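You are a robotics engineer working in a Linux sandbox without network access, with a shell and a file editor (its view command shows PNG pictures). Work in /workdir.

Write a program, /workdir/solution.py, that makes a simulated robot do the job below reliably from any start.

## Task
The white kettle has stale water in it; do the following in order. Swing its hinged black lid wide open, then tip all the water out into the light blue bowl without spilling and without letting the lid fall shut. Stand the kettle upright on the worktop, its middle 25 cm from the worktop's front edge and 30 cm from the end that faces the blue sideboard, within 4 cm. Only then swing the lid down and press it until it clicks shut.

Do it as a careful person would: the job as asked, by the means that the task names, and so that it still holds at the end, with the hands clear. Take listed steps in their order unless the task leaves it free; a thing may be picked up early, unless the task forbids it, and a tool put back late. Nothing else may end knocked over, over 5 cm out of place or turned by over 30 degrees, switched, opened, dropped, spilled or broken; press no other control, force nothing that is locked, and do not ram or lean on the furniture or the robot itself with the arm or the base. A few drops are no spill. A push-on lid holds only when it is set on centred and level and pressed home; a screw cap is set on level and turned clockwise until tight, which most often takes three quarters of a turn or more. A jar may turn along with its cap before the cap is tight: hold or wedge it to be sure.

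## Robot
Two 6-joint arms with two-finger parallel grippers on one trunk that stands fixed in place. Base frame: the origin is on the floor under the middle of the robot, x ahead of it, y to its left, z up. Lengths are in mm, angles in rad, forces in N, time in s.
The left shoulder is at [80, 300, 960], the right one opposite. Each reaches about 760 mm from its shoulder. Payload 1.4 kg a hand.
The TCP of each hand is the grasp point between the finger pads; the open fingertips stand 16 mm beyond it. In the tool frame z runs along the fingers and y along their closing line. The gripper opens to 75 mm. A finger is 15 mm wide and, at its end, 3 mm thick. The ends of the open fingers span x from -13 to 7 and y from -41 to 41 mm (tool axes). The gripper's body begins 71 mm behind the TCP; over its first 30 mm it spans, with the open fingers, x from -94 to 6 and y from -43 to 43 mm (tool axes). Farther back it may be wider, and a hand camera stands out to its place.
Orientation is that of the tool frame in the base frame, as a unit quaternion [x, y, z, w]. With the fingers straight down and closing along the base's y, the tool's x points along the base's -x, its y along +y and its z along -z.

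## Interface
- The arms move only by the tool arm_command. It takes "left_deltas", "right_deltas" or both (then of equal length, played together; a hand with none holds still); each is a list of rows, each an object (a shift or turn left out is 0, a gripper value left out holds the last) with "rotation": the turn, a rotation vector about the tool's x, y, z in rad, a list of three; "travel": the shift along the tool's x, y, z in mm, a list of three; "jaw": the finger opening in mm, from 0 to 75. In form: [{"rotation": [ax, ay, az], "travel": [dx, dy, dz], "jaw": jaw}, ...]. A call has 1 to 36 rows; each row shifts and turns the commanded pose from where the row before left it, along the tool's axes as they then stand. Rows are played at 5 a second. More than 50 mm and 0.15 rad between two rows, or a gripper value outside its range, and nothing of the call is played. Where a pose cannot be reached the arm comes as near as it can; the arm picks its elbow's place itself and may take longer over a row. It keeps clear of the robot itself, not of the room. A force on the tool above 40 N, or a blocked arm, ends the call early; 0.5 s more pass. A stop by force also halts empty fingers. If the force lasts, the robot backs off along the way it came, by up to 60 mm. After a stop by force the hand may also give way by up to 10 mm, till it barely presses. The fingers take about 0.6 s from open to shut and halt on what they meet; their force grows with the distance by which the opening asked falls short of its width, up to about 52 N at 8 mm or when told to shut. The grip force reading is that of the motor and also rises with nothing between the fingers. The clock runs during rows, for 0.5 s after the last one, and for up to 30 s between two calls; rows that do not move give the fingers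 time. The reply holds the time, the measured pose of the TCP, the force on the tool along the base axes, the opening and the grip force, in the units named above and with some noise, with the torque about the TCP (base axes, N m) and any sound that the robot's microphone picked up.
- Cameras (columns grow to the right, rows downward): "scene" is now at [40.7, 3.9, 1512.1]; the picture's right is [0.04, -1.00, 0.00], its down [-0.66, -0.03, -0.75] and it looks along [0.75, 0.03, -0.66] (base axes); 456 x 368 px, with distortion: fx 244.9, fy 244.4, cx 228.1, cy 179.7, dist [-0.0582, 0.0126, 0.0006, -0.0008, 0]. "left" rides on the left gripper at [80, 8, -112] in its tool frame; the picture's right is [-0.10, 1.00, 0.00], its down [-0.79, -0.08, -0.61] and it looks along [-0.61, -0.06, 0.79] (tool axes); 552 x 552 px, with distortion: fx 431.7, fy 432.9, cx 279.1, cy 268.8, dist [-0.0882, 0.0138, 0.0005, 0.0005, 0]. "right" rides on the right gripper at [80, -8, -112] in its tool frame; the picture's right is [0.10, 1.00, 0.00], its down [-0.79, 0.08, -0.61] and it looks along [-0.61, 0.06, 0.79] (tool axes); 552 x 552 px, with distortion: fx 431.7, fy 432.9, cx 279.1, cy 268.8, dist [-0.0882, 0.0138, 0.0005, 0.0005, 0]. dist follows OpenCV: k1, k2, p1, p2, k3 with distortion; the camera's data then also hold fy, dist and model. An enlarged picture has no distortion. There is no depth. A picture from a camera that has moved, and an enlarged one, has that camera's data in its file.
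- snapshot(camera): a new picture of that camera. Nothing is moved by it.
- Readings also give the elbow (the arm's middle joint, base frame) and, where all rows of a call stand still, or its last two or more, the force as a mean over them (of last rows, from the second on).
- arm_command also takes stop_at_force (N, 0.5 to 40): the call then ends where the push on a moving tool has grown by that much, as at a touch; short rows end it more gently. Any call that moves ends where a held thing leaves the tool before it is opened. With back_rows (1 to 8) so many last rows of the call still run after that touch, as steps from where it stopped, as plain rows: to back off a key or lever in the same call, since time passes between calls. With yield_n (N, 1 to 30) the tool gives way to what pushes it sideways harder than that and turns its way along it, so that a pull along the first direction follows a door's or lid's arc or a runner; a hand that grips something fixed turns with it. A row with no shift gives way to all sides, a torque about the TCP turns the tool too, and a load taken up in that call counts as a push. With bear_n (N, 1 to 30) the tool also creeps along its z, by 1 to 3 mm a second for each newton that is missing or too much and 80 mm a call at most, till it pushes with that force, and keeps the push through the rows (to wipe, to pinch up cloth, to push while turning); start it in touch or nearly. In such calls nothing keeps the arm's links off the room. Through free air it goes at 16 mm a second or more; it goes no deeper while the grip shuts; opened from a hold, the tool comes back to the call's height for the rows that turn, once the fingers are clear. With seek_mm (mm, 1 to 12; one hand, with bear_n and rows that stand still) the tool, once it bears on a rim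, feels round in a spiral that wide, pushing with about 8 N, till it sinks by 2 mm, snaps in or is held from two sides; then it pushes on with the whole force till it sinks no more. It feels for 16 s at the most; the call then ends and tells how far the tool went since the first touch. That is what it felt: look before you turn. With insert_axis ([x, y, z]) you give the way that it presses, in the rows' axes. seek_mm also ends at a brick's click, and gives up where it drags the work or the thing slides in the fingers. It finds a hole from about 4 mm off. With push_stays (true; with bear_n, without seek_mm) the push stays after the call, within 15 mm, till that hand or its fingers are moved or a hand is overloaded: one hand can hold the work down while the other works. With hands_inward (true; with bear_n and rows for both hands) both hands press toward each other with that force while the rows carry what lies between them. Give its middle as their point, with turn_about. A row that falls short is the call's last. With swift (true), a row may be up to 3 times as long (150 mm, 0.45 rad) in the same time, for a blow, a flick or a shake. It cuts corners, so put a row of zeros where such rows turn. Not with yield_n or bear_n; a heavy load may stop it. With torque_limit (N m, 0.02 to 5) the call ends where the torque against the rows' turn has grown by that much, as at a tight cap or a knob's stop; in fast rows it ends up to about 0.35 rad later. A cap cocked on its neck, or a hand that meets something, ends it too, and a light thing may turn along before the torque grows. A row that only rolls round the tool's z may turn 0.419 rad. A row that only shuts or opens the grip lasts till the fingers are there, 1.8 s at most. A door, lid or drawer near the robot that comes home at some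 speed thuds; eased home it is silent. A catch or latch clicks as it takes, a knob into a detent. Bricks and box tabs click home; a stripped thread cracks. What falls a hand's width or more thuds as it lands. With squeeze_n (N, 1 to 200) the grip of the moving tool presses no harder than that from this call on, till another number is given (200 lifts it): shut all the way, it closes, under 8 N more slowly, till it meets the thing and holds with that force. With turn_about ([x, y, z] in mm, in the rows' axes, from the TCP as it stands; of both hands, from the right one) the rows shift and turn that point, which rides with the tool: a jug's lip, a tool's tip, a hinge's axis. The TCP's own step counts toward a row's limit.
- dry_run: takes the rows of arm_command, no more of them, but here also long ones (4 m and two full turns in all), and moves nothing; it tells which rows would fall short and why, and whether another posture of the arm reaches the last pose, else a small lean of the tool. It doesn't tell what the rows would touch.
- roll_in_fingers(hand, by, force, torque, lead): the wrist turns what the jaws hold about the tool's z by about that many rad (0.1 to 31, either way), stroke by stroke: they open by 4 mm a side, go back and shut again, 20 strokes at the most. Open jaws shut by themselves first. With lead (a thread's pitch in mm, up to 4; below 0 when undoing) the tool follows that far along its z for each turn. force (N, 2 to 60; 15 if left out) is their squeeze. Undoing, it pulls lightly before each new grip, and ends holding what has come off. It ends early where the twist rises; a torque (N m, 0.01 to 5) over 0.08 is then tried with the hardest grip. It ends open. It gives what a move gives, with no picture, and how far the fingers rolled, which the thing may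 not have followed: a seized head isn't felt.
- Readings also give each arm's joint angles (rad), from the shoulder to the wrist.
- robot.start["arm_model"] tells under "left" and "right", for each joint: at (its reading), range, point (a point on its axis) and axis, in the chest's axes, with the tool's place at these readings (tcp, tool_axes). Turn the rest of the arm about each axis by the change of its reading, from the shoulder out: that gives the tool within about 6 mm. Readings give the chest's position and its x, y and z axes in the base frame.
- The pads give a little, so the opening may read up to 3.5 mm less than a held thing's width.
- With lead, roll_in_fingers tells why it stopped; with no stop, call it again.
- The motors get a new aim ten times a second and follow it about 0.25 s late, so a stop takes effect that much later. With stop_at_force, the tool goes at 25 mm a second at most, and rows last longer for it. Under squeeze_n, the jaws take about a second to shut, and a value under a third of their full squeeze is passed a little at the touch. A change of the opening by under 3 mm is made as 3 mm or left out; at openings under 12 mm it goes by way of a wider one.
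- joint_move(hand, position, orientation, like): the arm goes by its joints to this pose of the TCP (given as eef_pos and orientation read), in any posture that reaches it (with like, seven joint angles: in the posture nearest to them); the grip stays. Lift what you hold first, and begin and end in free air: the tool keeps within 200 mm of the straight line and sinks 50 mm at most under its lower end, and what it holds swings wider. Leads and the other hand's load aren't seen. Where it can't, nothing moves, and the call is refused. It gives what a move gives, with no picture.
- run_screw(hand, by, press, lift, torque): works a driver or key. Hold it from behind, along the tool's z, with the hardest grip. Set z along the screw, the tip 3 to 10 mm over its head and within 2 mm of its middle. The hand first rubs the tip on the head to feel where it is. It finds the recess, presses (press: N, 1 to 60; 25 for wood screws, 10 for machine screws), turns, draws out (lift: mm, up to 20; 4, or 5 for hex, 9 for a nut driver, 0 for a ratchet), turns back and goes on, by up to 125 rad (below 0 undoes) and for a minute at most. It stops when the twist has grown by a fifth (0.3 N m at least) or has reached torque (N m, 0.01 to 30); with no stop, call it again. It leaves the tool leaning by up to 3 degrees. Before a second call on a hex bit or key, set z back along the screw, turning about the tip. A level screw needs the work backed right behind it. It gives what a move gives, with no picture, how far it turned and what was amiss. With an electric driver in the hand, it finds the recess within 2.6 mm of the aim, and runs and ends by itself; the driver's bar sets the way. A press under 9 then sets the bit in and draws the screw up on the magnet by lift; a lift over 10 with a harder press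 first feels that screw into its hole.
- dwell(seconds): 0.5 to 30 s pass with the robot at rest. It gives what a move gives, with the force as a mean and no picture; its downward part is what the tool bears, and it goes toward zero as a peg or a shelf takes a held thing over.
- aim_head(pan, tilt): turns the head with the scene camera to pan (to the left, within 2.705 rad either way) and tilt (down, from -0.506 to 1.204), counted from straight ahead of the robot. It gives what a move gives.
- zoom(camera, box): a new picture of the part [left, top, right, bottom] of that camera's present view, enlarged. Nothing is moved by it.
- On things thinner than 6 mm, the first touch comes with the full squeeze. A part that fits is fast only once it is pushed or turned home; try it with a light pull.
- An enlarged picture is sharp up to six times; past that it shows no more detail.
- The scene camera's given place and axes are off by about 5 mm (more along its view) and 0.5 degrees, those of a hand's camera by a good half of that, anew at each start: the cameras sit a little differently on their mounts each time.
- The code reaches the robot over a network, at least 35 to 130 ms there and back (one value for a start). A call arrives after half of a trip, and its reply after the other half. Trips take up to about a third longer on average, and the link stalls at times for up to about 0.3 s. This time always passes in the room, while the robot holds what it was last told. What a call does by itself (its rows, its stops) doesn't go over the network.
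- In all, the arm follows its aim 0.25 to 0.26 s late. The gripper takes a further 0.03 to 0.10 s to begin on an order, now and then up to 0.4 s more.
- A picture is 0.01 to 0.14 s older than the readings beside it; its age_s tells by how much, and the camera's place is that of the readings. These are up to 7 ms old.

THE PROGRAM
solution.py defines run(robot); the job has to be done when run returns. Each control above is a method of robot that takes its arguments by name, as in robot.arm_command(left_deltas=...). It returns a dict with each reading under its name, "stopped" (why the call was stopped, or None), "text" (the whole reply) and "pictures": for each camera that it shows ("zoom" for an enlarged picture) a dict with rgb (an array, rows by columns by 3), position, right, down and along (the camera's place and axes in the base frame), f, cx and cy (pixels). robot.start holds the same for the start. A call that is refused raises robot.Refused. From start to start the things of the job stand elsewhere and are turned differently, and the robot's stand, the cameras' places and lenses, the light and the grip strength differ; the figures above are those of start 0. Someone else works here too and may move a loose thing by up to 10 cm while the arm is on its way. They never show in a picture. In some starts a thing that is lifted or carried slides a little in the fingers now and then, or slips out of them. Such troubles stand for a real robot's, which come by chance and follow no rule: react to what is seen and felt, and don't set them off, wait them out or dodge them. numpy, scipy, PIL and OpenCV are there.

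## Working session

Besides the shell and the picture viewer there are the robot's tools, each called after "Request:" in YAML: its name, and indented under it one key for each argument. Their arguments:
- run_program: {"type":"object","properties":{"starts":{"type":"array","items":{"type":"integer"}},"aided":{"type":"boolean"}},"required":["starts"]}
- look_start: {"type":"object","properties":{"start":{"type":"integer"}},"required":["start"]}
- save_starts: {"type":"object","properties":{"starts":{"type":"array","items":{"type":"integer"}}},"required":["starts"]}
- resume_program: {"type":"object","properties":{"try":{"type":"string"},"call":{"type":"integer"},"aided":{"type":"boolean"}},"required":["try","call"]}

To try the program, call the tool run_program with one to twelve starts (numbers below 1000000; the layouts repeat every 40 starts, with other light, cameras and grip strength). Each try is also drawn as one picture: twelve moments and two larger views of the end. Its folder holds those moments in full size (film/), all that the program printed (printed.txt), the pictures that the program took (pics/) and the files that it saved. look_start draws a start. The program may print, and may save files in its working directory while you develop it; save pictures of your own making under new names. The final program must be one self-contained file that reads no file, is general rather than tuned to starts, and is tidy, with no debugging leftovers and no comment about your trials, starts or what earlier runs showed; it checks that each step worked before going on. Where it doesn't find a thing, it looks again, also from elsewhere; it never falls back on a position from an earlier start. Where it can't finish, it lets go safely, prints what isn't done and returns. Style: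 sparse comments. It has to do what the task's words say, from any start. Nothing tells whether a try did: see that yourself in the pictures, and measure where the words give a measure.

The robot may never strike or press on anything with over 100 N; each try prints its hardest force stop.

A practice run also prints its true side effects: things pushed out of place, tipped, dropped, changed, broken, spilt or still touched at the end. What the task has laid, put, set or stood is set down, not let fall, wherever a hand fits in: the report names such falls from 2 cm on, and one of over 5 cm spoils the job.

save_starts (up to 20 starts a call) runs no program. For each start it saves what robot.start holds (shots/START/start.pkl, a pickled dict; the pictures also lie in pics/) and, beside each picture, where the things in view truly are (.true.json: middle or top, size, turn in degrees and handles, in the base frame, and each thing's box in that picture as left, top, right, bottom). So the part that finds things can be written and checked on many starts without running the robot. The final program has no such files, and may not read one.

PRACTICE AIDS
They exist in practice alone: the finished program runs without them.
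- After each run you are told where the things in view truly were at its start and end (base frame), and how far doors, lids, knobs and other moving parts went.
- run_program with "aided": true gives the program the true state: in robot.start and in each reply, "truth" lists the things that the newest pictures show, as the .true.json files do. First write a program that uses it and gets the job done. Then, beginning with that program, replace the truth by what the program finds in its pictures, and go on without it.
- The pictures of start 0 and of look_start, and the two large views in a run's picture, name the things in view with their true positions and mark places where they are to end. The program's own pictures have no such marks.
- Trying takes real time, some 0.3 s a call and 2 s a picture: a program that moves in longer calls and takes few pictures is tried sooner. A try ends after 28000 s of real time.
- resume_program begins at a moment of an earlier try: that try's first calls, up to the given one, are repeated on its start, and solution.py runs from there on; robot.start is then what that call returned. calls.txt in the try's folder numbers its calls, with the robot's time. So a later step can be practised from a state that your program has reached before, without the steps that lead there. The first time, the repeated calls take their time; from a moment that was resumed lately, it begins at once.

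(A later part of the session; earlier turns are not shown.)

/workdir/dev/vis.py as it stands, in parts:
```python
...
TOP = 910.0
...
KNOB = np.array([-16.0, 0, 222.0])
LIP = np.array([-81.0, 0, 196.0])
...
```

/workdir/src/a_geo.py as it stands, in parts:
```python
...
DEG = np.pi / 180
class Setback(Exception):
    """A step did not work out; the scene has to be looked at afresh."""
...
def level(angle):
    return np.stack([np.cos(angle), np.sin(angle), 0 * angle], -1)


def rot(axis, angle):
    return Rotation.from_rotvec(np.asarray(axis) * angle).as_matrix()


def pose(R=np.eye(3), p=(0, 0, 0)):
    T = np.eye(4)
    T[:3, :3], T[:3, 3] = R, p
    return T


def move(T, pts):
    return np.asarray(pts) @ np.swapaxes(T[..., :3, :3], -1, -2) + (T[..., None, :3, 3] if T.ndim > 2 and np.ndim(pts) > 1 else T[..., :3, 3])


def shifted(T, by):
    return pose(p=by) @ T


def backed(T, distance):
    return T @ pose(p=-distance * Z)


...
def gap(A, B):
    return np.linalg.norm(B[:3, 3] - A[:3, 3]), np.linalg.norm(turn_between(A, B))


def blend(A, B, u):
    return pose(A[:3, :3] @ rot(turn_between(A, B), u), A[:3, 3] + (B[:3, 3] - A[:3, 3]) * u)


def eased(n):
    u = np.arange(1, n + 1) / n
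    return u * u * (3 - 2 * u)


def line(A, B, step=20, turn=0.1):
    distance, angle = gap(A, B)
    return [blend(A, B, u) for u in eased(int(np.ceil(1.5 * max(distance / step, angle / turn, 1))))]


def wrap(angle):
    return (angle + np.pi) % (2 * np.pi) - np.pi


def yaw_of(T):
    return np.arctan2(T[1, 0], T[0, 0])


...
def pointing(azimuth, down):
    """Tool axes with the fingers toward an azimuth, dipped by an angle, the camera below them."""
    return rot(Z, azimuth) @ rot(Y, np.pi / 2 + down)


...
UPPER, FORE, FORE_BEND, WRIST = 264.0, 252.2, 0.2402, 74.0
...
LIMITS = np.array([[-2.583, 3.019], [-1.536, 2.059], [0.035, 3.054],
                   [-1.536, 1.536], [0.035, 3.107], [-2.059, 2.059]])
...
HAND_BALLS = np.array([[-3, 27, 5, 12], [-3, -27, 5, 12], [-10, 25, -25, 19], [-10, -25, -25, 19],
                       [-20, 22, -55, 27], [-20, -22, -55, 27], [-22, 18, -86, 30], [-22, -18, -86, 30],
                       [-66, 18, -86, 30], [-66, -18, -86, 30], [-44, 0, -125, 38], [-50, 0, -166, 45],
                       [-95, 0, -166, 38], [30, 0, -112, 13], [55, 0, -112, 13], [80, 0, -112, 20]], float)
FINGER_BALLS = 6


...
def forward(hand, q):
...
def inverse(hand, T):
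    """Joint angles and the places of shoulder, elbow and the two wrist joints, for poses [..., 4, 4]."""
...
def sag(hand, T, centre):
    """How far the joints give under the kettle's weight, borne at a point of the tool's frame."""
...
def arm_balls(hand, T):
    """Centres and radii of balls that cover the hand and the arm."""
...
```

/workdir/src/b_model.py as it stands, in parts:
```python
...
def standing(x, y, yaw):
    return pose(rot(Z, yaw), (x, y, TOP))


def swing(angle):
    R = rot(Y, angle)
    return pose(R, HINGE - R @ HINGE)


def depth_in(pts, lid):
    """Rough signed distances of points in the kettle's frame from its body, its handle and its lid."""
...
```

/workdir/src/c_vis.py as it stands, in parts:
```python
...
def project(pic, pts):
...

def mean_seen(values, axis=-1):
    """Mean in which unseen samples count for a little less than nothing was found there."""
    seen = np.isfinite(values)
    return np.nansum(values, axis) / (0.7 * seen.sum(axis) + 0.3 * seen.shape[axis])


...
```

View /workdir/view/a.png

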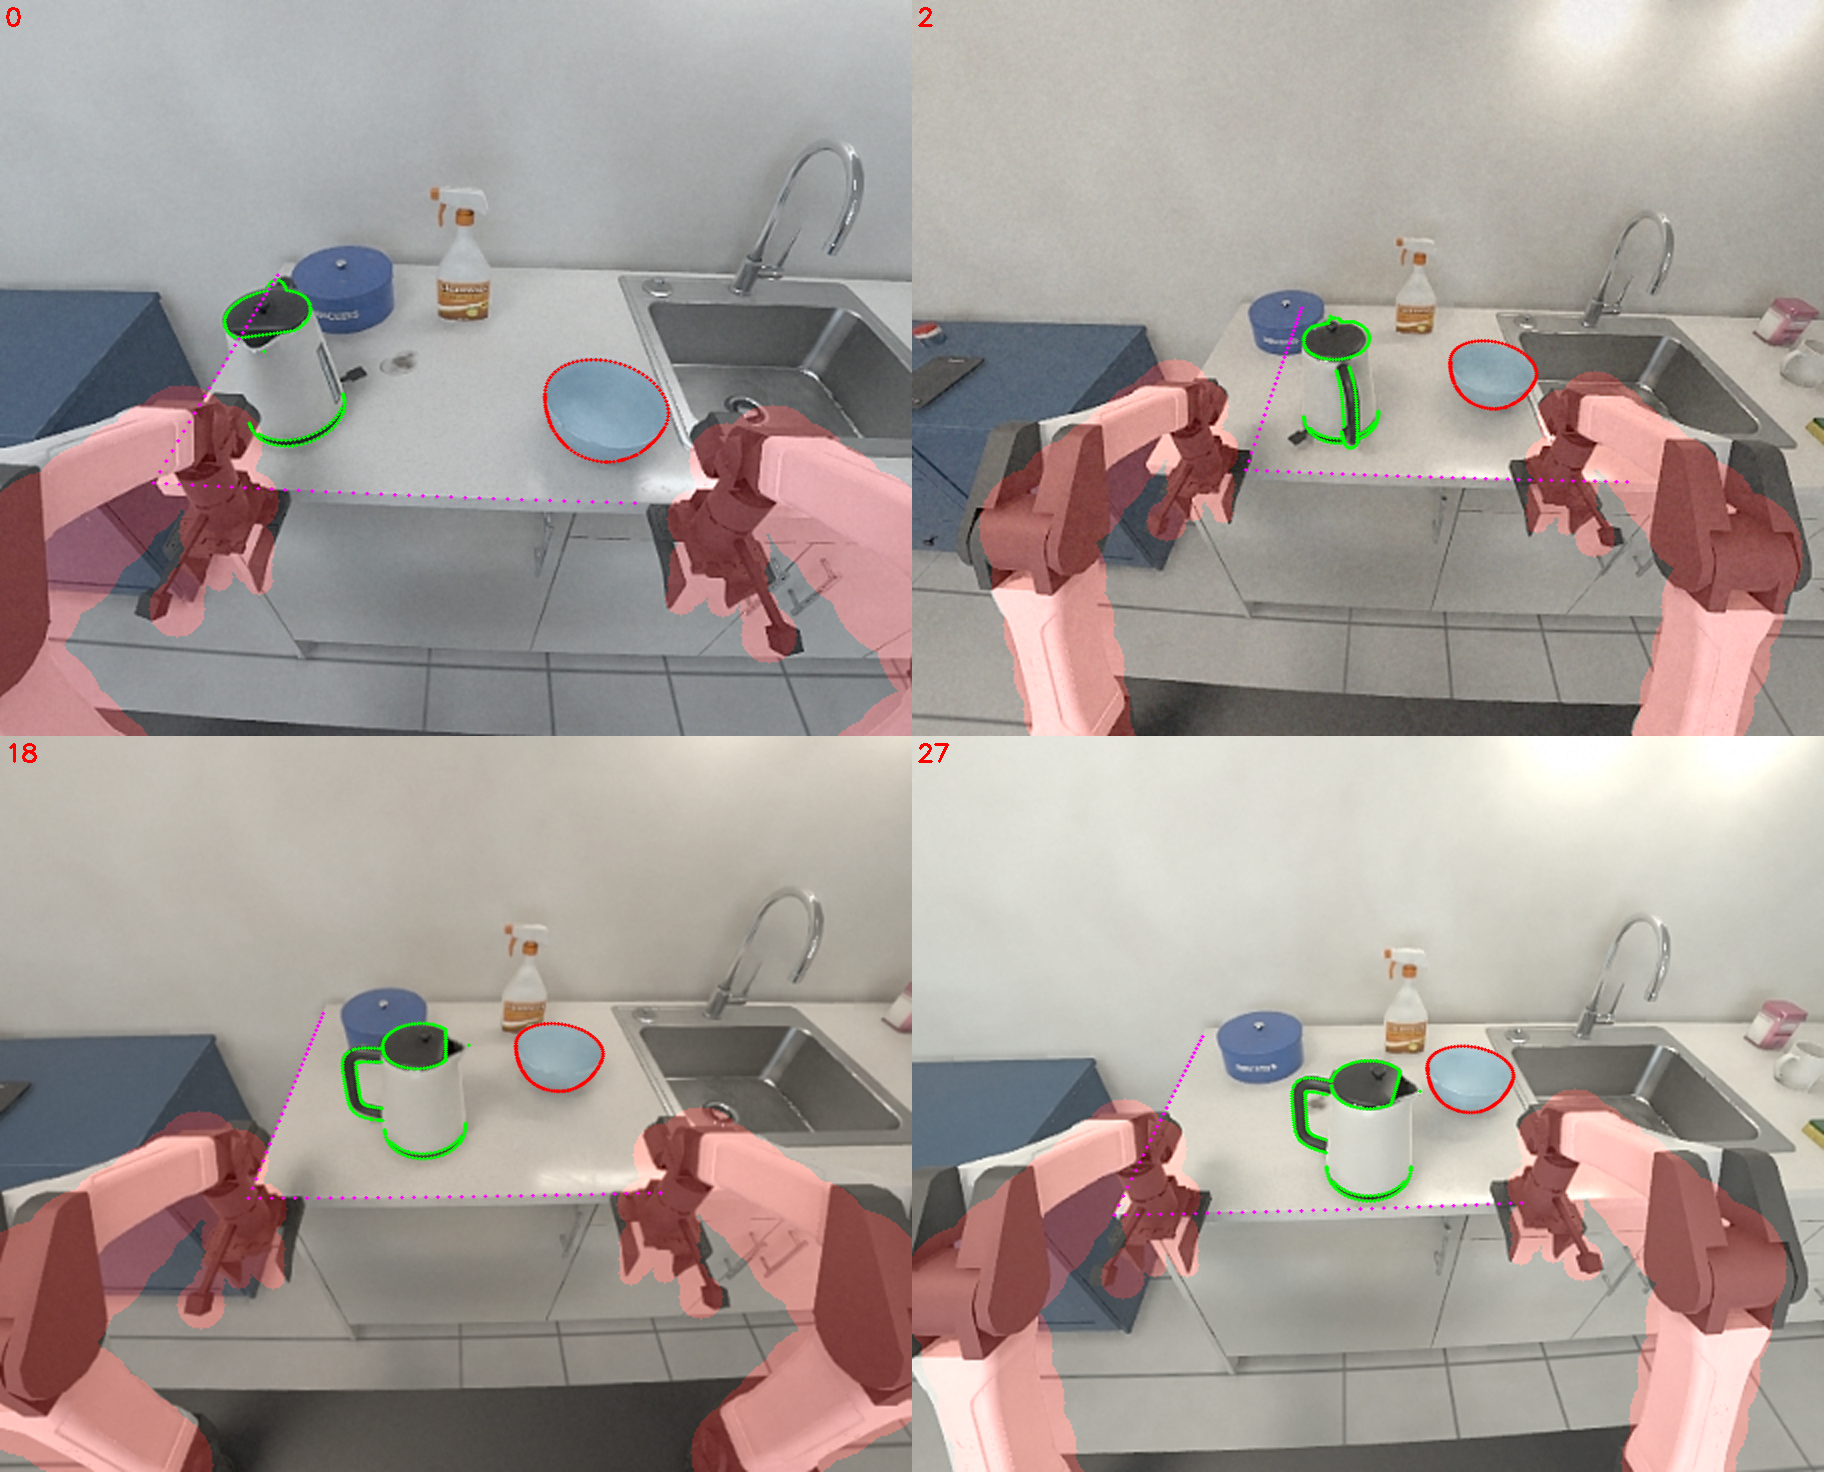

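```bash
cd /workdir; python3 - <<'EOF'
s=open('src/a_geo.py').read()
s=s.replace('''[-22, 18, -86, 30], [-22, -18, -86, 30],
                       [-66, 18, -86, 30], [-66, -18, -86, 30],''','''[-22, 33, -95, 32], [-22, -33, -95, 32],
                       [-66, 33, -95, 32], [-66, -33, -95, 32],''').replace("FINGER_BALLS = 6\n","")
s=s.replace('''def move(T, pts):
    return np.asarray(pts) @ np.swapaxes(T[..., :3, :3], -1, -2) + (T[..., None, :3, 3] if T.ndim > 2 and np.ndim(pts) > 1 else T[..., :3, 3])
''','''def move(T, pts):
    shift = T[..., None, :3, 3] if np.ndim(pts) > 1 else T[..., :3, 3]
    return pts @ np.swapaxes(T[..., :3, :3], -1, -2) + shift
''')
s=s.replace('''def line(A, B, step=20, turn=0.1):
    distance, angle = gap(A, B)
    return [blend(A, B, u) for u in eased(int(np.ceil(1.5 * max(distance / step, angle / turn, 1))))]


''','')
s+='''def comfort(hand, T, load_at=None):
    """1 or more well within the arm's reach, 0 at a joint's end or with the elbow nearly straight."""
    q = inverse(hand, T)[0]
    slack = (q[..., 2] - FORE_BEND - 0.4) / 0.35
    if load_at is not None:
        q = q - sag(hand, T, load_at)
    return np.minimum(slack, (np.minimum(q - LIMITS[:, 0], LIMITS[:, 1] - q).min(-1) - 0.02) / 0.2)


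def straight(A, B):
    return lambda u: blend(A, B, u)


def by_joints(hand, A, B):
    a, b = inverse(hand, A)[0], inverse(hand, B)[0]
    return lambda u: forward(hand, a + (b - a) * u)


def samples(curve, n=13):
    return np.array([curve(u) for u in np.linspace(0, 1, n)])


'''
open('src/a_geo.py','w').write(s)
s=open('src/c_vis.py').read()
s=s.replace('''def mean_seen(''','''def hide_fingers(pic, tool, opening):
    mask = np.zeros(pic["rgb"].shape[:2], np.uint8)
    finger = np.array([[x, opening / 2 + y, z] for z, back, out in ((16, -6, 3), (-10, -16, 11), (-62, -45, 28))
                       for x in (back, 7) for y in (0, out)])
    body = np.array(list(itertools.product((-94, 7), (-70, 70), (-68, -110))))
    for corners in (finger, finger * [1, -1, 1], body):
        uv = np.clip(project(pic, move(tool, corners)), -2000, 2000)
        cv2.fillConvexPoly(mask, cv2.convexHull(uv.astype(np.int32)), 1)
    pic["hidden"] = cv2.dilate(mask, np.ones((17, 17), np.uint8)) > 0


def mean_seen(''',1)
open('src/c_vis.py','w').write(s)
EOF
cat > src/d_plan.py <<'EOF'
# ---------------------------------------------------------------- planning

BACK = 350.0  # farther from the front edge than this, other things stand on the worktop
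STAND_OFFS = (125, 65)
HIGH = 125.0  # the kettle's foot passes over the bowl at this height
LOW = 30.0
TILTS = np.array([20, 45, 65, 80, 92, 110]) * DEG
LIP_HEIGHTS = np.array([216, 104, 60, 36, 25, 22])


def knob_grasp(azimuth, down):
    R = pointing(azimuth, down)
    return pose(R, KNOB + Z - 3 * R[:, 2])


def handle_grasp(azimuth, down=3 * DEG):
    R = pointing(azimuth, down)
    return pose(R, BAR + 14 * R[:, 2])


def weight_in(grasp):
    return move(np.linalg.inv(grasp), WEIGHT_AT)


LID_GRASPS = [(hand, knob_grasp((90 + askew) * DEG, down * DEG), abs(askew) / 200 + 0.2 * (hand == "right"))
              for hand in SIDE for askew in (0, -12, 12, 24) for down in (2, 8)]
POUR_GRASP = handle_grasp(110 * DEG)
CARRY_GRASPS = [(hand, handle_grasp(side * (90 + askew) * DEG), askew / 100 + 0.2 * (side < 0))
                for hand in SIDE for side in (1, -1) for askew in (0, 15, 30)]


def pulled_in(hand, K, grasp, height):
    """The kettle raised by a height and drawn toward the robot as far as the reach there asks."""
    options = np.array([shifted(K, height * Z - d * X) for d in range(0, 150, 10)])
    return options[np.argmax(np.minimum(inverse(hand, options @ grasp)[0][:, 2], FORE_BEND + 0.65))]


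def pouring(bowl, heading, lean, aside, tilt):
    """The kettle tipped toward a heading, its handle leaning to the robot, its lip over the bowl."""
    ahead = level(heading)
    near = np.cross(Z, ahead)
    R = rot(near, tilt) @ rot(Z, heading - lean - np.pi)
    lip = bowl + (BOWL[-1, 1] + np.interp(tilt, TILTS, LIP_HEIGHTS)) * Z - 20 * ahead + aside * near
    return pose(R, lip - R @ LIP)


class Scene:
    """What was last seen, and what can be done there. Marks are 1 for easy and 0 for not possible."""

    def __init__(self, corner, bowl, kettle, lid):
        self.corner, self.bowl, self.kettle, self.lid = corner, bowl, kettle, lid
        self.goal = move(corner, 250 * X - 300 * Y)

    def room(self, centres, radii, lifted=True):
        """A mark for how well these balls keep off the bowl, the worktop and the things at its back."""
        x, y, z = np.moveaxis(move(np.linalg.inv(self.corner), centres), -1, 0)
        out = np.linalg.norm((centres - self.bowl)[..., :2], axis=-1) - np.interp(z, BOWL[:, 1], BOWL[:, 0])
        over = z - BOWL[-1, 1]
        free = np.where(out > 0, np.hypot(out, np.maximum(over, 0)), over)
        if lifted:
            free = np.minimum(free, np.max([z, -x, y], axis=0))
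        behind = np.maximum(BACK - x, z - 300) - radii
        return np.minimum((free - radii - 3) / 25, np.maximum(0.6 + behind / 60, 0.2 + behind / 500)).min(-1)

    def arm_mark(self, hand, T, load_at=None):
        return np.minimum(comfort(hand, T, load_at), self.room(*arm_balls(hand, T)))

    def stand_mark(self, K):
        x, y, _ = np.moveaxis((np.linalg.inv(self.corner) @ K)[..., :3, 3], -1, 0)
        return np.minimum(self.room(move(K, KETTLE_BALLS[:, :3]), KETTLE_BALLS[:, 3], False), (np.minimum(x, -y) - 40) / 50)

    def grasp_mark(self, hand, T, load_at=None):
        return np.min([self.arm_mark(hand, T, load_at)] + [self.arm_mark(hand, backed(T, d)) for d in STAND_OFFS], axis=0)

    def lid_marks(self, K):
        return np.array([np.min([self.grasp_mark(hand, K @ swing(a) @ grasp) for a in (0, OPEN)]
                                + [comfort(hand, K @ swing(OPEN / 2) @ grasp)], axis=0).clip(max=1) - fuss
                         for hand, grasp, fuss in LID_GRASPS])

    def lift_mark(self, hand, K, grasp):
        return np.minimum(self.grasp_mark(hand, K @ grasp, weight_in(grasp)),
                          comfort(hand, shifted(K, LOW * Z) @ grasp, weight_in(grasp)))

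    def ready_mark(self, K):
        """How well the lid can be opened and the kettle be taken up for pouring."""
        mark = self.lift_mark("right", K, POUR_GRASP)
        return mark if self.lid > OPEN / 2 else np.minimum(mark, self.lid_marks(K).max(0))

    def stands(self, around, span, step):
        offsets = np.arange(-span, span + 1, step)
        return np.array([standing(around[0] + dx, around[1] + dy, yaw * DEG)
                         for dx in offsets for dy in offsets for yaw in range(-150, -39, 10)])

    def ready_stands(self):
        stands = self.stands(self.kettle[:3, 3], 150, 30)
        way = np.linalg.norm(stands[:, :3, 3] - self.kettle[:3, 3], axis=1)
        return stands, np.minimum(self.ready_mark(stands), self.stand_mark(stands)).clip(max=1) - way / 300

    def goal_stands(self):
        """Poses at the goal, or a little off it, marked by how well the lid can be shut there."""
        stands = self.stands(self.goal, 12, 6)
        way = np.linalg.norm(stands[:, :3, 3] - self.goal, axis=1)
        stands = stands @ pose(p=-MIDDLE)
        return stands, np.minimum(self.lid_marks(stands).max(0), self.stand_mark(stands)), way / 40

    def off_goal(self):
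        return np.linalg.norm((move(self.kettle, MIDDLE) - self.goal)[:2])

    def plan_carry(self, stands, marks, costs=0):
        """The hand, the grasp and the one of the stands that go best together, with their mark."""
        plans = []
        for hand, grasp, fuss in CARRY_GRASPS:
            start = self.lift_mark(hand, self.kettle, grasp)
            if start > 0:
                both = np.minimum(np.minimum(marks, self.lift_mark(hand, stands, grasp)), min(start, 1))
                turn = abs(wrap(np.arctan2(stands[:, 1, 0], stands[:, 0, 0]) - yaw_of(self.kettle)))
                scores = both - costs - fuss - turn / 20 - 9 * (both < 0)
                plans.append((scores.max(), hand, grasp, stands[np.argmax(scores)]))
        if not plans or max(plan[0] for plan in plans) < -5:
            raise Setback("no hand can carry the kettle from where it stands")
        return max(plans, key=lambda plan: plan[0])[1:]

    def plan_set_down(self, grasp):
        """Where the right hand stands the kettle: at the goal, or where the left can take it on."""
        stands, marks, costs = self.goal_stands()
        direct = np.minimum(marks, self.lift_mark("right", stands, grasp)).clip(max=1)
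        if direct.max() > 0.25:
            return stands[np.argmax(direct - costs - 9 * (direct < 0.25))]
        stands = self.stands(self.goal - 60 * X, 120, 20)
        onward = np.max([self.lift_mark("left", stands, g).clip(max=1) - fuss for hand, g, fuss in CARRY_GRASPS[:3]], axis=0)
        marks = np.min([onward, self.lift_mark("right", stands, grasp), self.stand_mark(stands)], axis=0)
        return stands[np.argmax(marks - np.linalg.norm(stands[:, :3, 3] - self.goal, axis=1) / 400)]

    def plan_twist(self):
        """The hand, its grasp on the knob and the kettle's poses for one stroke toward a ready stand."""
        stands, marks = self.ready_stands()
        K, target = self.kettle, stands[np.argmax(marks)]
        way, short = (target - K)[:3, 3], wrap(yaw_of(target) - yaw_of(K))
        u, routes = np.linspace(0, 1, 49), []
        for turn in (short, short - np.copysign(2 * np.pi, short)):
            # The kettle slides without tipping only while it also turns, so a long way asks for a wiggle.
            yaws = turn * u + max(np.linalg.norm(way) / 40 - abs(turn), 0) / 4 * np.sin(2 * np.pi * u)
            gone = np.r_[0, np.cumsum(abs(np.diff(yaws)) + 1e-6)]
            route = np.array([standing(*(K[:3, 3] + way * g / gone[-1])[:2], yaw_of(K) + a) for g, a in zip(gone, yaws)])
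            marks = self.stand_mark(route)
            routes.append((min(marks.min(), 0.6) - abs(turn) / 8, route))
        route = max(routes, key=lambda r: r[0])[1]
        strokes = []
        for hand, azimuth, down in itertools.product(SIDE, range(-130, 131, 10), (2, 8)):
            grasp = knob_grasp(azimuth * DEG, down * DEG)
            marks = np.minimum.accumulate(self.grasp_mark(hand, route @ grasp)).clip(max=1)
            scores = np.where(marks > 0.1, u + 0.4 * (u == 1) + 0.3 * marks + down / 200 - 0.1 * (hand == "right"), -1)
            strokes.append((scores[3:].max(), hand, grasp, route[:np.argmax(scores[3:]) + 4]))
        best = max(strokes, key=lambda stroke: stroke[0])
        if best[0] < 0:
            raise Setback("the kettle's knob is out of reach")
        return best[1:]

    def plan_pour(self, grasp):
        """Heading, lean and offset for pouring with this grasp, the last tilt, and their mark."""
        options = np.array(list(itertools.product(np.arange(40, 126, 7.5) * DEG, np.arange(0, 46, 5) * DEG,
                                                  (0, 22, 33, 42), np.array([109, 105]) * DEG)))
        K = np.array([[pouring(self.bowl, *option[:3], tilt) for tilt in (TILTS[0], TILTS[2], option[3])]
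                      for option in options])
        marks = np.minimum(self.arm_mark("right", K @ grasp, weight_in(grasp)).min(1), 0.8)
        room = self.room(move(K, KETTLE_BALLS[:, :3]), KETTLE_BALLS[:, 3]).min(1).clip(max=0.7)
        costs = options[:, 1] / (50 * DEG) + (options[:, 2] / 75) ** 2 + (110 * DEG - options[:, 3]) / (30 * DEG)
        best = np.argmax(marks + 0.5 * room - costs - 3 * (marks < 0.1))
        return options[best], marks[best]

    def plan_travel(self, hand, A, B):
        """Stages for an empty hand from one pose to another, clear of the kettle and all else."""
        def mark(start, end):
            T = samples(by_joints(hand, start, end))[1:]
            centres, radii = arm_balls(hand, T)
            off = np.min(depth_in(move(np.linalg.inv(self.kettle), centres), self.lid), axis=0) - radii
            return min(off.min() / 45, self.room(centres, radii).min(), 1)

        far = max(A, B, key=lambda T: T[0, 3])
        vias = [shifted(backed(far, d), h * Z) for d in (30, 90) for h in (0, 70, 140)]
        routes = [(mark(A, B) + 0.1, [B])]
        routes += [(min(mark(A, via), mark(via, B)), [via, B]) for via in vias if comfort(hand, via) > 0.2]
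        return max(routes, key=lambda route: route[0])[1]


EOF
cat > /tmp/t2.py <<'EOF'
exec(open('/workdir/dev/lib.py').read())
L=pickle.load(open('/workdir/dev/layouts.pkl','rb'))
fix={2:450,3:450,8:450,20:450,25:450,28:450,31:450,33:450,36:450,38:400}
def show(K): return f"({K[0,3]:.0f},{K[1,3]:.0f},{yaw_of(K)/DEG:.0f})"
for s,l in L.items():
    W=pose(p=(430 if l['W'][0,3]<455 else 480, fix.get(s,round((l['W'][1,3]-5)/50)*50),TOP))
    sc=Scene(W,np.r_[l['B'][:2],TOP],l['K'],0.0); t0=time.time(); out=f"{s} K{show(sc.kettle)} B{l['B'][:2]} goal{sc.goal[:2]} |"
    for i in range(5):
        m=sc.ready_mark(sc.kettle)
        if m>0.35: break
        h,g,route=sc.plan_twist(); sc.kettle=route[-1]; out+=f" {h[0]}{len(route)}->{show(sc.kettle)} c{sc.stand_mark(route).min():.1f}"
    out+=f" ready {m:.1f} lid#{np.argmax(sc.lid_marks(sc.kettle))} |"; sc.lid=OPEN
    o,m=sc.plan_pour(POUR_GRASP); out+=f" pour {o[0]/DEG:.0f} {o[1]/DEG:.0f} {o[2]:.0f} {o[3]/DEG:.0f} m{m:.2f} |"
    sc.kettle=sc.plan_set_down(POUR_GRASP); out+=f" down {show(sc.kettle)} off {sc.off_goal():.0f} m{sc.lift_mark('right',sc.kettle,POUR_GRASP):.1f}"
    if sc.off_goal()>22:
        h,g,K=sc.plan_carry(*sc.goal_stands()); sc.kettle=K; out+=f" {h} {show(K)} off {sc.off_goal():.0f} m{sc.lift_mark(h,K,g):.1f}"
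    print(out,f"lid {sc.lid_marks(sc.kettle).max():.1f} t{time.time()-t0:.1f}")
EOF
python3 /tmp/t2.py
```

```text
0 K(585,284,7) B[549.0, -199.0] goal[680. 150.] | l49->(585,254,-90) c1.5 ready 1.0 lid#0 | pour 92 0 0 109 m0.80 | down (670,158,-100) off 13 m1.0 lid 1.0 t1.8
1 K(589,268,-88) B[545.0, -112.0] goal[680. 150.] | ready 0.6 lid#0 | pour 92 0 0 109 m0.80 | down (676,158,-100) off 8 m0.8 lid 1.0 t0.5
2 K(623,92,-160) B[709.0, -234.0] goal[730. 150.] | l49->(623,92,-120) c2.1 ready 1.0 lid#0 | pour 78 10 22 105 m0.80 | down (690,130,-110) off 56 m1.0 left (729,163,-110) off 6 m1.4 lid 0.9 t2.0
3 K(642,130,47) B[781.0, -139.0] goal[730. 150.] | l26->(642,130,-40) c1.4 l49->(642,130,-120) c1.9 ready 1.0 lid#0 | pour 85 20 22 105 m0.47 | down (690,130,-110) off 56 m1.0 left (729,163,-110) off 6 m1.4 lid 0.9 t2.5
4 K(597,71,17) B[545.0, -221.0] goal[680. 150.] | l36->(597,71,-83) c1.3 ready 0.6 lid#4 | pour 70 0 0 109 m0.80 | down (670,158,-100) off 13 m1.0 lid 1.0 t1.2
5 K(626,122,-180) B[661.0, -86.0] goal[680. 150.] | l49->(626,122,-120) c1.4 ready 1.0 lid#0 | pour 92 10 0 105 m0.80 | down (676,164,-100) off 6 m0.7 lid 1.0 t1.1
7 K(584,231,-73) B[639.0, -210.0] goal[680. 150.] | ready 0.8 lid#0 | pour 85 0 22 109 m0.80 | down (670,158,-100) off 13 m1.0 lid 1.0 t0.4
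8 K(649,181,80) B[654.0, -160.0] goal[730. 150.] | l25->(649,181,-10) c1.3 l49->(649,181,-100) c1.3 ready 1.0 lid#0 | pour 85 5 22 109 m0.80 | down (690,130,-110) off 56 m1.0 left (729,163,-110) off 6 m1.4 lid 0.9 t2.7
9 K(623,-10,156) B[673.0, -303.0] goal[680.  50.] | r24->(623,-10,-169) c1.8 l49->(623,-10,-130) c1.9 ready 1.0 lid#0 | pour 70 5 22 109 m0.75 | down (685,63,-110) off 0 m1.7 lid 0.9 t1.8Traceback (most recent call last):
  File "/tmp/t2.py", line 11, in <module>
    h,g,route=sc.plan_twist(); sc.kettle=route[-1]; out+=f" {h[0]}{len(route)}->{show(sc.kettle)} c{sc.stand_mark(route).min():.1f}"
              ~~~~~~~~~~~~~^^
  File "/workdir/src/d_plan.py", line 156, in plan_twist
    raise Setback("the kettle's knob is out of reach")
Setback: the kettle's knob is out of reach
```

```bash
cd /workdir && ls -la src dev && cat src/a_geo.py
```

```text
dev:
total 116
drwxr-xr-x 2 agent agent  4096 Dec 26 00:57 .
drwxr-xr-x 9 agent agent  4096 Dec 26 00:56 ..
-rw-r--r-- 1 agent agent  1224 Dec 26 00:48 dbg.py
-rw-r--r-- 1 agent agent  1853 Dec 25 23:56 exp1.py
-rw-r--r-- 1 agent agent  1096 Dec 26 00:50 exp10.py
-rw-r--r-- 1 agent agent   461 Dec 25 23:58 exp2.py
-rw-r--r-- 1 agent agent   596 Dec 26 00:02 exp3.py
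-rw-r--r-- 1 agent agent   801 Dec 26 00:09 exp4.py
-rw-r--r-- 1 agent agent  1685 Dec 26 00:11 exp5.py
-rw-r--r-- 1 agent agent  1142 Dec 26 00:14 exp6.py
-rw-r--r-- 1 agent agent  1609 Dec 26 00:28 exp7.py
-rw-r--r-- 1 agent agent  1673 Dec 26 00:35 exp8.py
-rw-r--r-- 1 agent agent   947 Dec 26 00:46 exp9.py
-rw-r--r-- 1 agent agent  3716 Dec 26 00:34 kin.py
-rw-r--r-- 1 agent agent 14285 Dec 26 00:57 layouts.pkl
-rw-r--r-- 1 agent agent  2373 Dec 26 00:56 lib.py
-rw-r--r-- 1 agent agent  4184 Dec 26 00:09 mot.py
-rw-r--r-- 1 agent agent  5944 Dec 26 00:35 mot2.py
-rw-r--r-- 1 agent agent  1815 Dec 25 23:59 rect.py
-rw-r--r-- 1 agent agent  2524 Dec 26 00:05 shape.py
-rw-r--r-- 1 agent agent   959 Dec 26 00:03 show.py
-rw-r--r-- 1 agent agent  9623 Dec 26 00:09 vis.py

src:
total 48
drwxr-xr-x 2 agent agent  4096 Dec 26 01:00 .
drwxr-xr-x 9 agent agent  4096 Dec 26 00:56 ..
-rw-r--r-- 1 agent agent  6303 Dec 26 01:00 a_geo.py
-rw-r--r-- 1 agent agent  5401 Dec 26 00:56 b_model.py
-rw-r--r-- 1 agent agent 10113 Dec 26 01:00 c_vis.py
-rw-r--r-- 1 agent agent 10104 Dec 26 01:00 d_plan.py
"""Opens the kettle, empties it into the bowl, stands it on its place and clicks the lid shut.

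Lengths are in mm, angles in rad, poses are 4 x 4 matrices in the base frame. The kettle's own
frame has its origin under its axis, z up and x toward the handle.
"""
import itertools
import time

import cv2
import numpy as np
from scipy.ndimage import gaussian_filter1d, map_coordinates
from scipy.spatial.transform import Rotation

X, Y, Z = np.eye(3)
DEG = np.pi / 180


class Setback(Exception):
    """A step did not work out; the scene has to be looked at afresh."""


# ---------------------------------------------------------------- geometry

def unit(v):
    return v / (np.linalg.norm(v, axis=-1, keepdims=True) + 1e-9)


def level(angle):
    return np.stack([np.cos(angle), np.sin(angle), 0 * angle], -1)


def rot(axis, angle):
    return Rotation.from_rotvec(np.asarray(axis) * angle).as_matrix()


def pose(R=np.eye(3), p=(0, 0, 0)):
    T = np.eye(4)
    T[:3, :3], T[:3, 3] = R, p
    return T


def move(T, pts):
    shift = T[..., None, :3, 3] if np.ndim(pts) > 1 else T[..., :3, 3]
    return pts @ np.swapaxes(T[..., :3, :3], -1, -2) + shift


def shifted(T, by):
    return pose(p=by) @ T


def backed(T, distance):
    return T @ pose(p=-distance * Z)


def turn_between(A, B):
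    return Rotation.from_matrix(A[:3, :3].T @ B[:3, :3]).as_rotvec()


def gap(A, B):
    return np.linalg.norm(B[:3, 3] - A[:3, 3]), np.linalg.norm(turn_between(A, B))


def blend(A, B, u):
    return pose(A[:3, :3] @ rot(turn_between(A, B), u), A[:3, 3] + (B[:3, 3] - A[:3, 3]) * u)


def eased(n):
    u = np.arange(1, n + 1) / n
    return u * u * (3 - 2 * u)


def wrap(angle):
    return (angle + np.pi) % (2 * np.pi) - np.pi


def yaw_of(T):
    return np.arctan2(T[1, 0], T[0, 0])


def tilt_of(T):
    return np.arccos(np.clip(T[2, 2], -1, 1))


def pointing(azimuth, down):
    """Tool axes with the fingers toward an azimuth, dipped by an angle, the camera below them."""
    return rot(Z, azimuth) @ rot(Y, np.pi / 2 + down)


# ---------------------------------------------------------------- the arms

SIDE = {"left": -1.0, "right": 1.0}
UPPER, FORE, FORE_BEND, WRIST = 264.0, 252.2, 0.2402, 74.0
TCP_OFF = np.array([44.0, 0.0, 166.3])
LIMITS = np.array([[-2.583, 3.019], [-1.536, 2.059], [0.035, 3.054],
                   [-1.536, 1.536], [0.035, 3.107], [-2.059, 2.059]])
GIVE = np.array([0, 0.12, 0.21, 0.8, 0.8, 0.8]) / 1000  # joint sag in rad per mm of the kettle's lever
HAND_BALLS = np.array([[-3, 27, 5, 12], [-3, -27, 5, 12], [-10, 25, -25, 19], [-10, -25, -25, 19],
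                       [-20, 22, -55, 27], [-20, -22, -55, 27], [-22, 33, -95, 32], [-22, -33, -95, 32],
                       [-66, 33, -95, 32], [-66, -33, -95, 32], [-44, 0, -125, 38], [-50, 0, -166, 45],
                       [-95, 0, -166, 38], [30, 0, -112, 13], [55, 0, -112, 13], [80, 0, -112, 20]], float)


def arm_foot(hand):
    return np.array([60, -300 * SIDE[hand], 960.0])


def forward(hand, q):
    s = SIDE[hand]
    pitch = q[1] + q[2] + q[3]
    angles = np.array([np.pi / 2, q[1], q[1] + q[2] - FORE_BEND, pitch])
    links = np.array([20, UPPER, FORE, WRIST])
    wrist = arm_foot(hand) + level(s * q[0]) * (links @ np.sin(angles)) + Z * (links @ np.cos(angles))
    R = rot(Z, s * q[0]) @ rot(Y, pitch) @ rot(X, s * (q[4] - np.pi / 2)) @ rot(Z, s * q[5])
    return pose(R, wrist + R @ TCP_OFF)


def inverse(hand, T):
    """Joint angles and the places of shoulder, elbow and the two wrist joints, for poses [..., 4, 4]."""
    s, R = SIDE[hand], T[..., :3, :3]
    wrist = T[..., :3, 3] - R @ TCP_OFF
    d = wrist - arm_foot(hand)
    azimuth = np.arctan2(d[..., 1], d[..., 0])
    out = level(azimuth)
    ahead, side = (np.einsum("...i,...ij->...j", v, R) for v in (out, np.cross(Z, out)))
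    pitch = wrap(np.arctan2(ahead[..., 2], R[..., 2, 2]) - 2) + 2
    r = np.hypot(d[..., 0], d[..., 1]) - 20 - WRIST * np.sin(pitch)
    h = d[..., 2] - WRIST * np.cos(pitch)
    bend = np.arccos(np.clip((r * r + h * h - UPPER ** 2 - FORE ** 2) / (2 * UPPER * FORE), -1, 1))
    lean = np.arctan2(r, h) - np.arctan2(FORE * np.sin(bend), UPPER + FORE * np.cos(bend))
    q = np.stack([s * azimuth, lean, bend + FORE_BEND, pitch - lean - bend - FORE_BEND,
                  np.pi / 2 - s * np.arcsin(np.clip(side[..., 2], -1, 1)),
                  s * np.arctan2(side[..., 0], side[..., 1])], -1)
    shoulder = arm_foot(hand) + 20 * out
    elbow = shoulder + UPPER * (np.sin(lean)[..., None] * out + np.cos(lean)[..., None] * Z)
    return q, np.stack([shoulder, elbow, shoulder + r[..., None] * out + h[..., None] * Z, wrist], -2)


def sag(hand, T, centre):
    """How far the joints give under the kettle's weight, borne at a point of the tool's frame."""
    q, joints = inverse(hand, T)
    out = level(SIDE[hand] * q[..., 0])
    side, pitch = np.cross(Z, out), q[..., 1:4].sum(-1, keepdims=True)
    axes = np.stack([0 * side, side, side, side, SIDE[hand] * (np.cos(pitch) * out - np.sin(pitch) * Z),
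                     SIDE[hand] * T[..., :3, 2]], -2)
    levers = move(T, centre)[..., None, :] - joints[..., [0, 0, 1, 2, 3, 3], :]
    return GIVE * (np.cross(levers, -Z) * axes).sum(-1)


def arm_balls(hand, T):
    """Centres and radii of balls that cover the hand and the arm."""
    joints = inverse(hand, T)[1]
    along = [joints[..., i, :] * (1 - u) + joints[..., i + 1, :] * u
             for i, n in enumerate((5, 6, 2)) for u in np.arange(n) / n]
    centres = np.concatenate([move(T, HAND_BALLS[:, :3]), np.stack(along, -2)], -2)
    return centres, np.r_[HAND_BALLS[:, 3], np.full(len(along), 44.0)]


def comfort(hand, T, load_at=None):
    """1 or more well within the arm's reach, 0 at a joint's end or with the elbow nearly straight."""
    q = inverse(hand, T)[0]
    slack = (q[..., 2] - FORE_BEND - 0.4) / 0.35
    if load_at is not None:
        q = q - sag(hand, T, load_at)
    return np.minimum(slack, (np.minimum(q - LIMITS[:, 0], LIMITS[:, 1] - q).min(-1) - 0.02) / 0.2)


def straight(A, B):
    return lambda u: blend(A, B, u)


def by_joints(hand, A, B):
    a, b = inverse(hand, A)[0], inverse(hand, B)[0]
    return lambda u: forward(hand, a + (b - a) * u)


def samples(curve, n=13):
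    return np.array([curve(u) for u in np.linspace(0, 1, n)])
```

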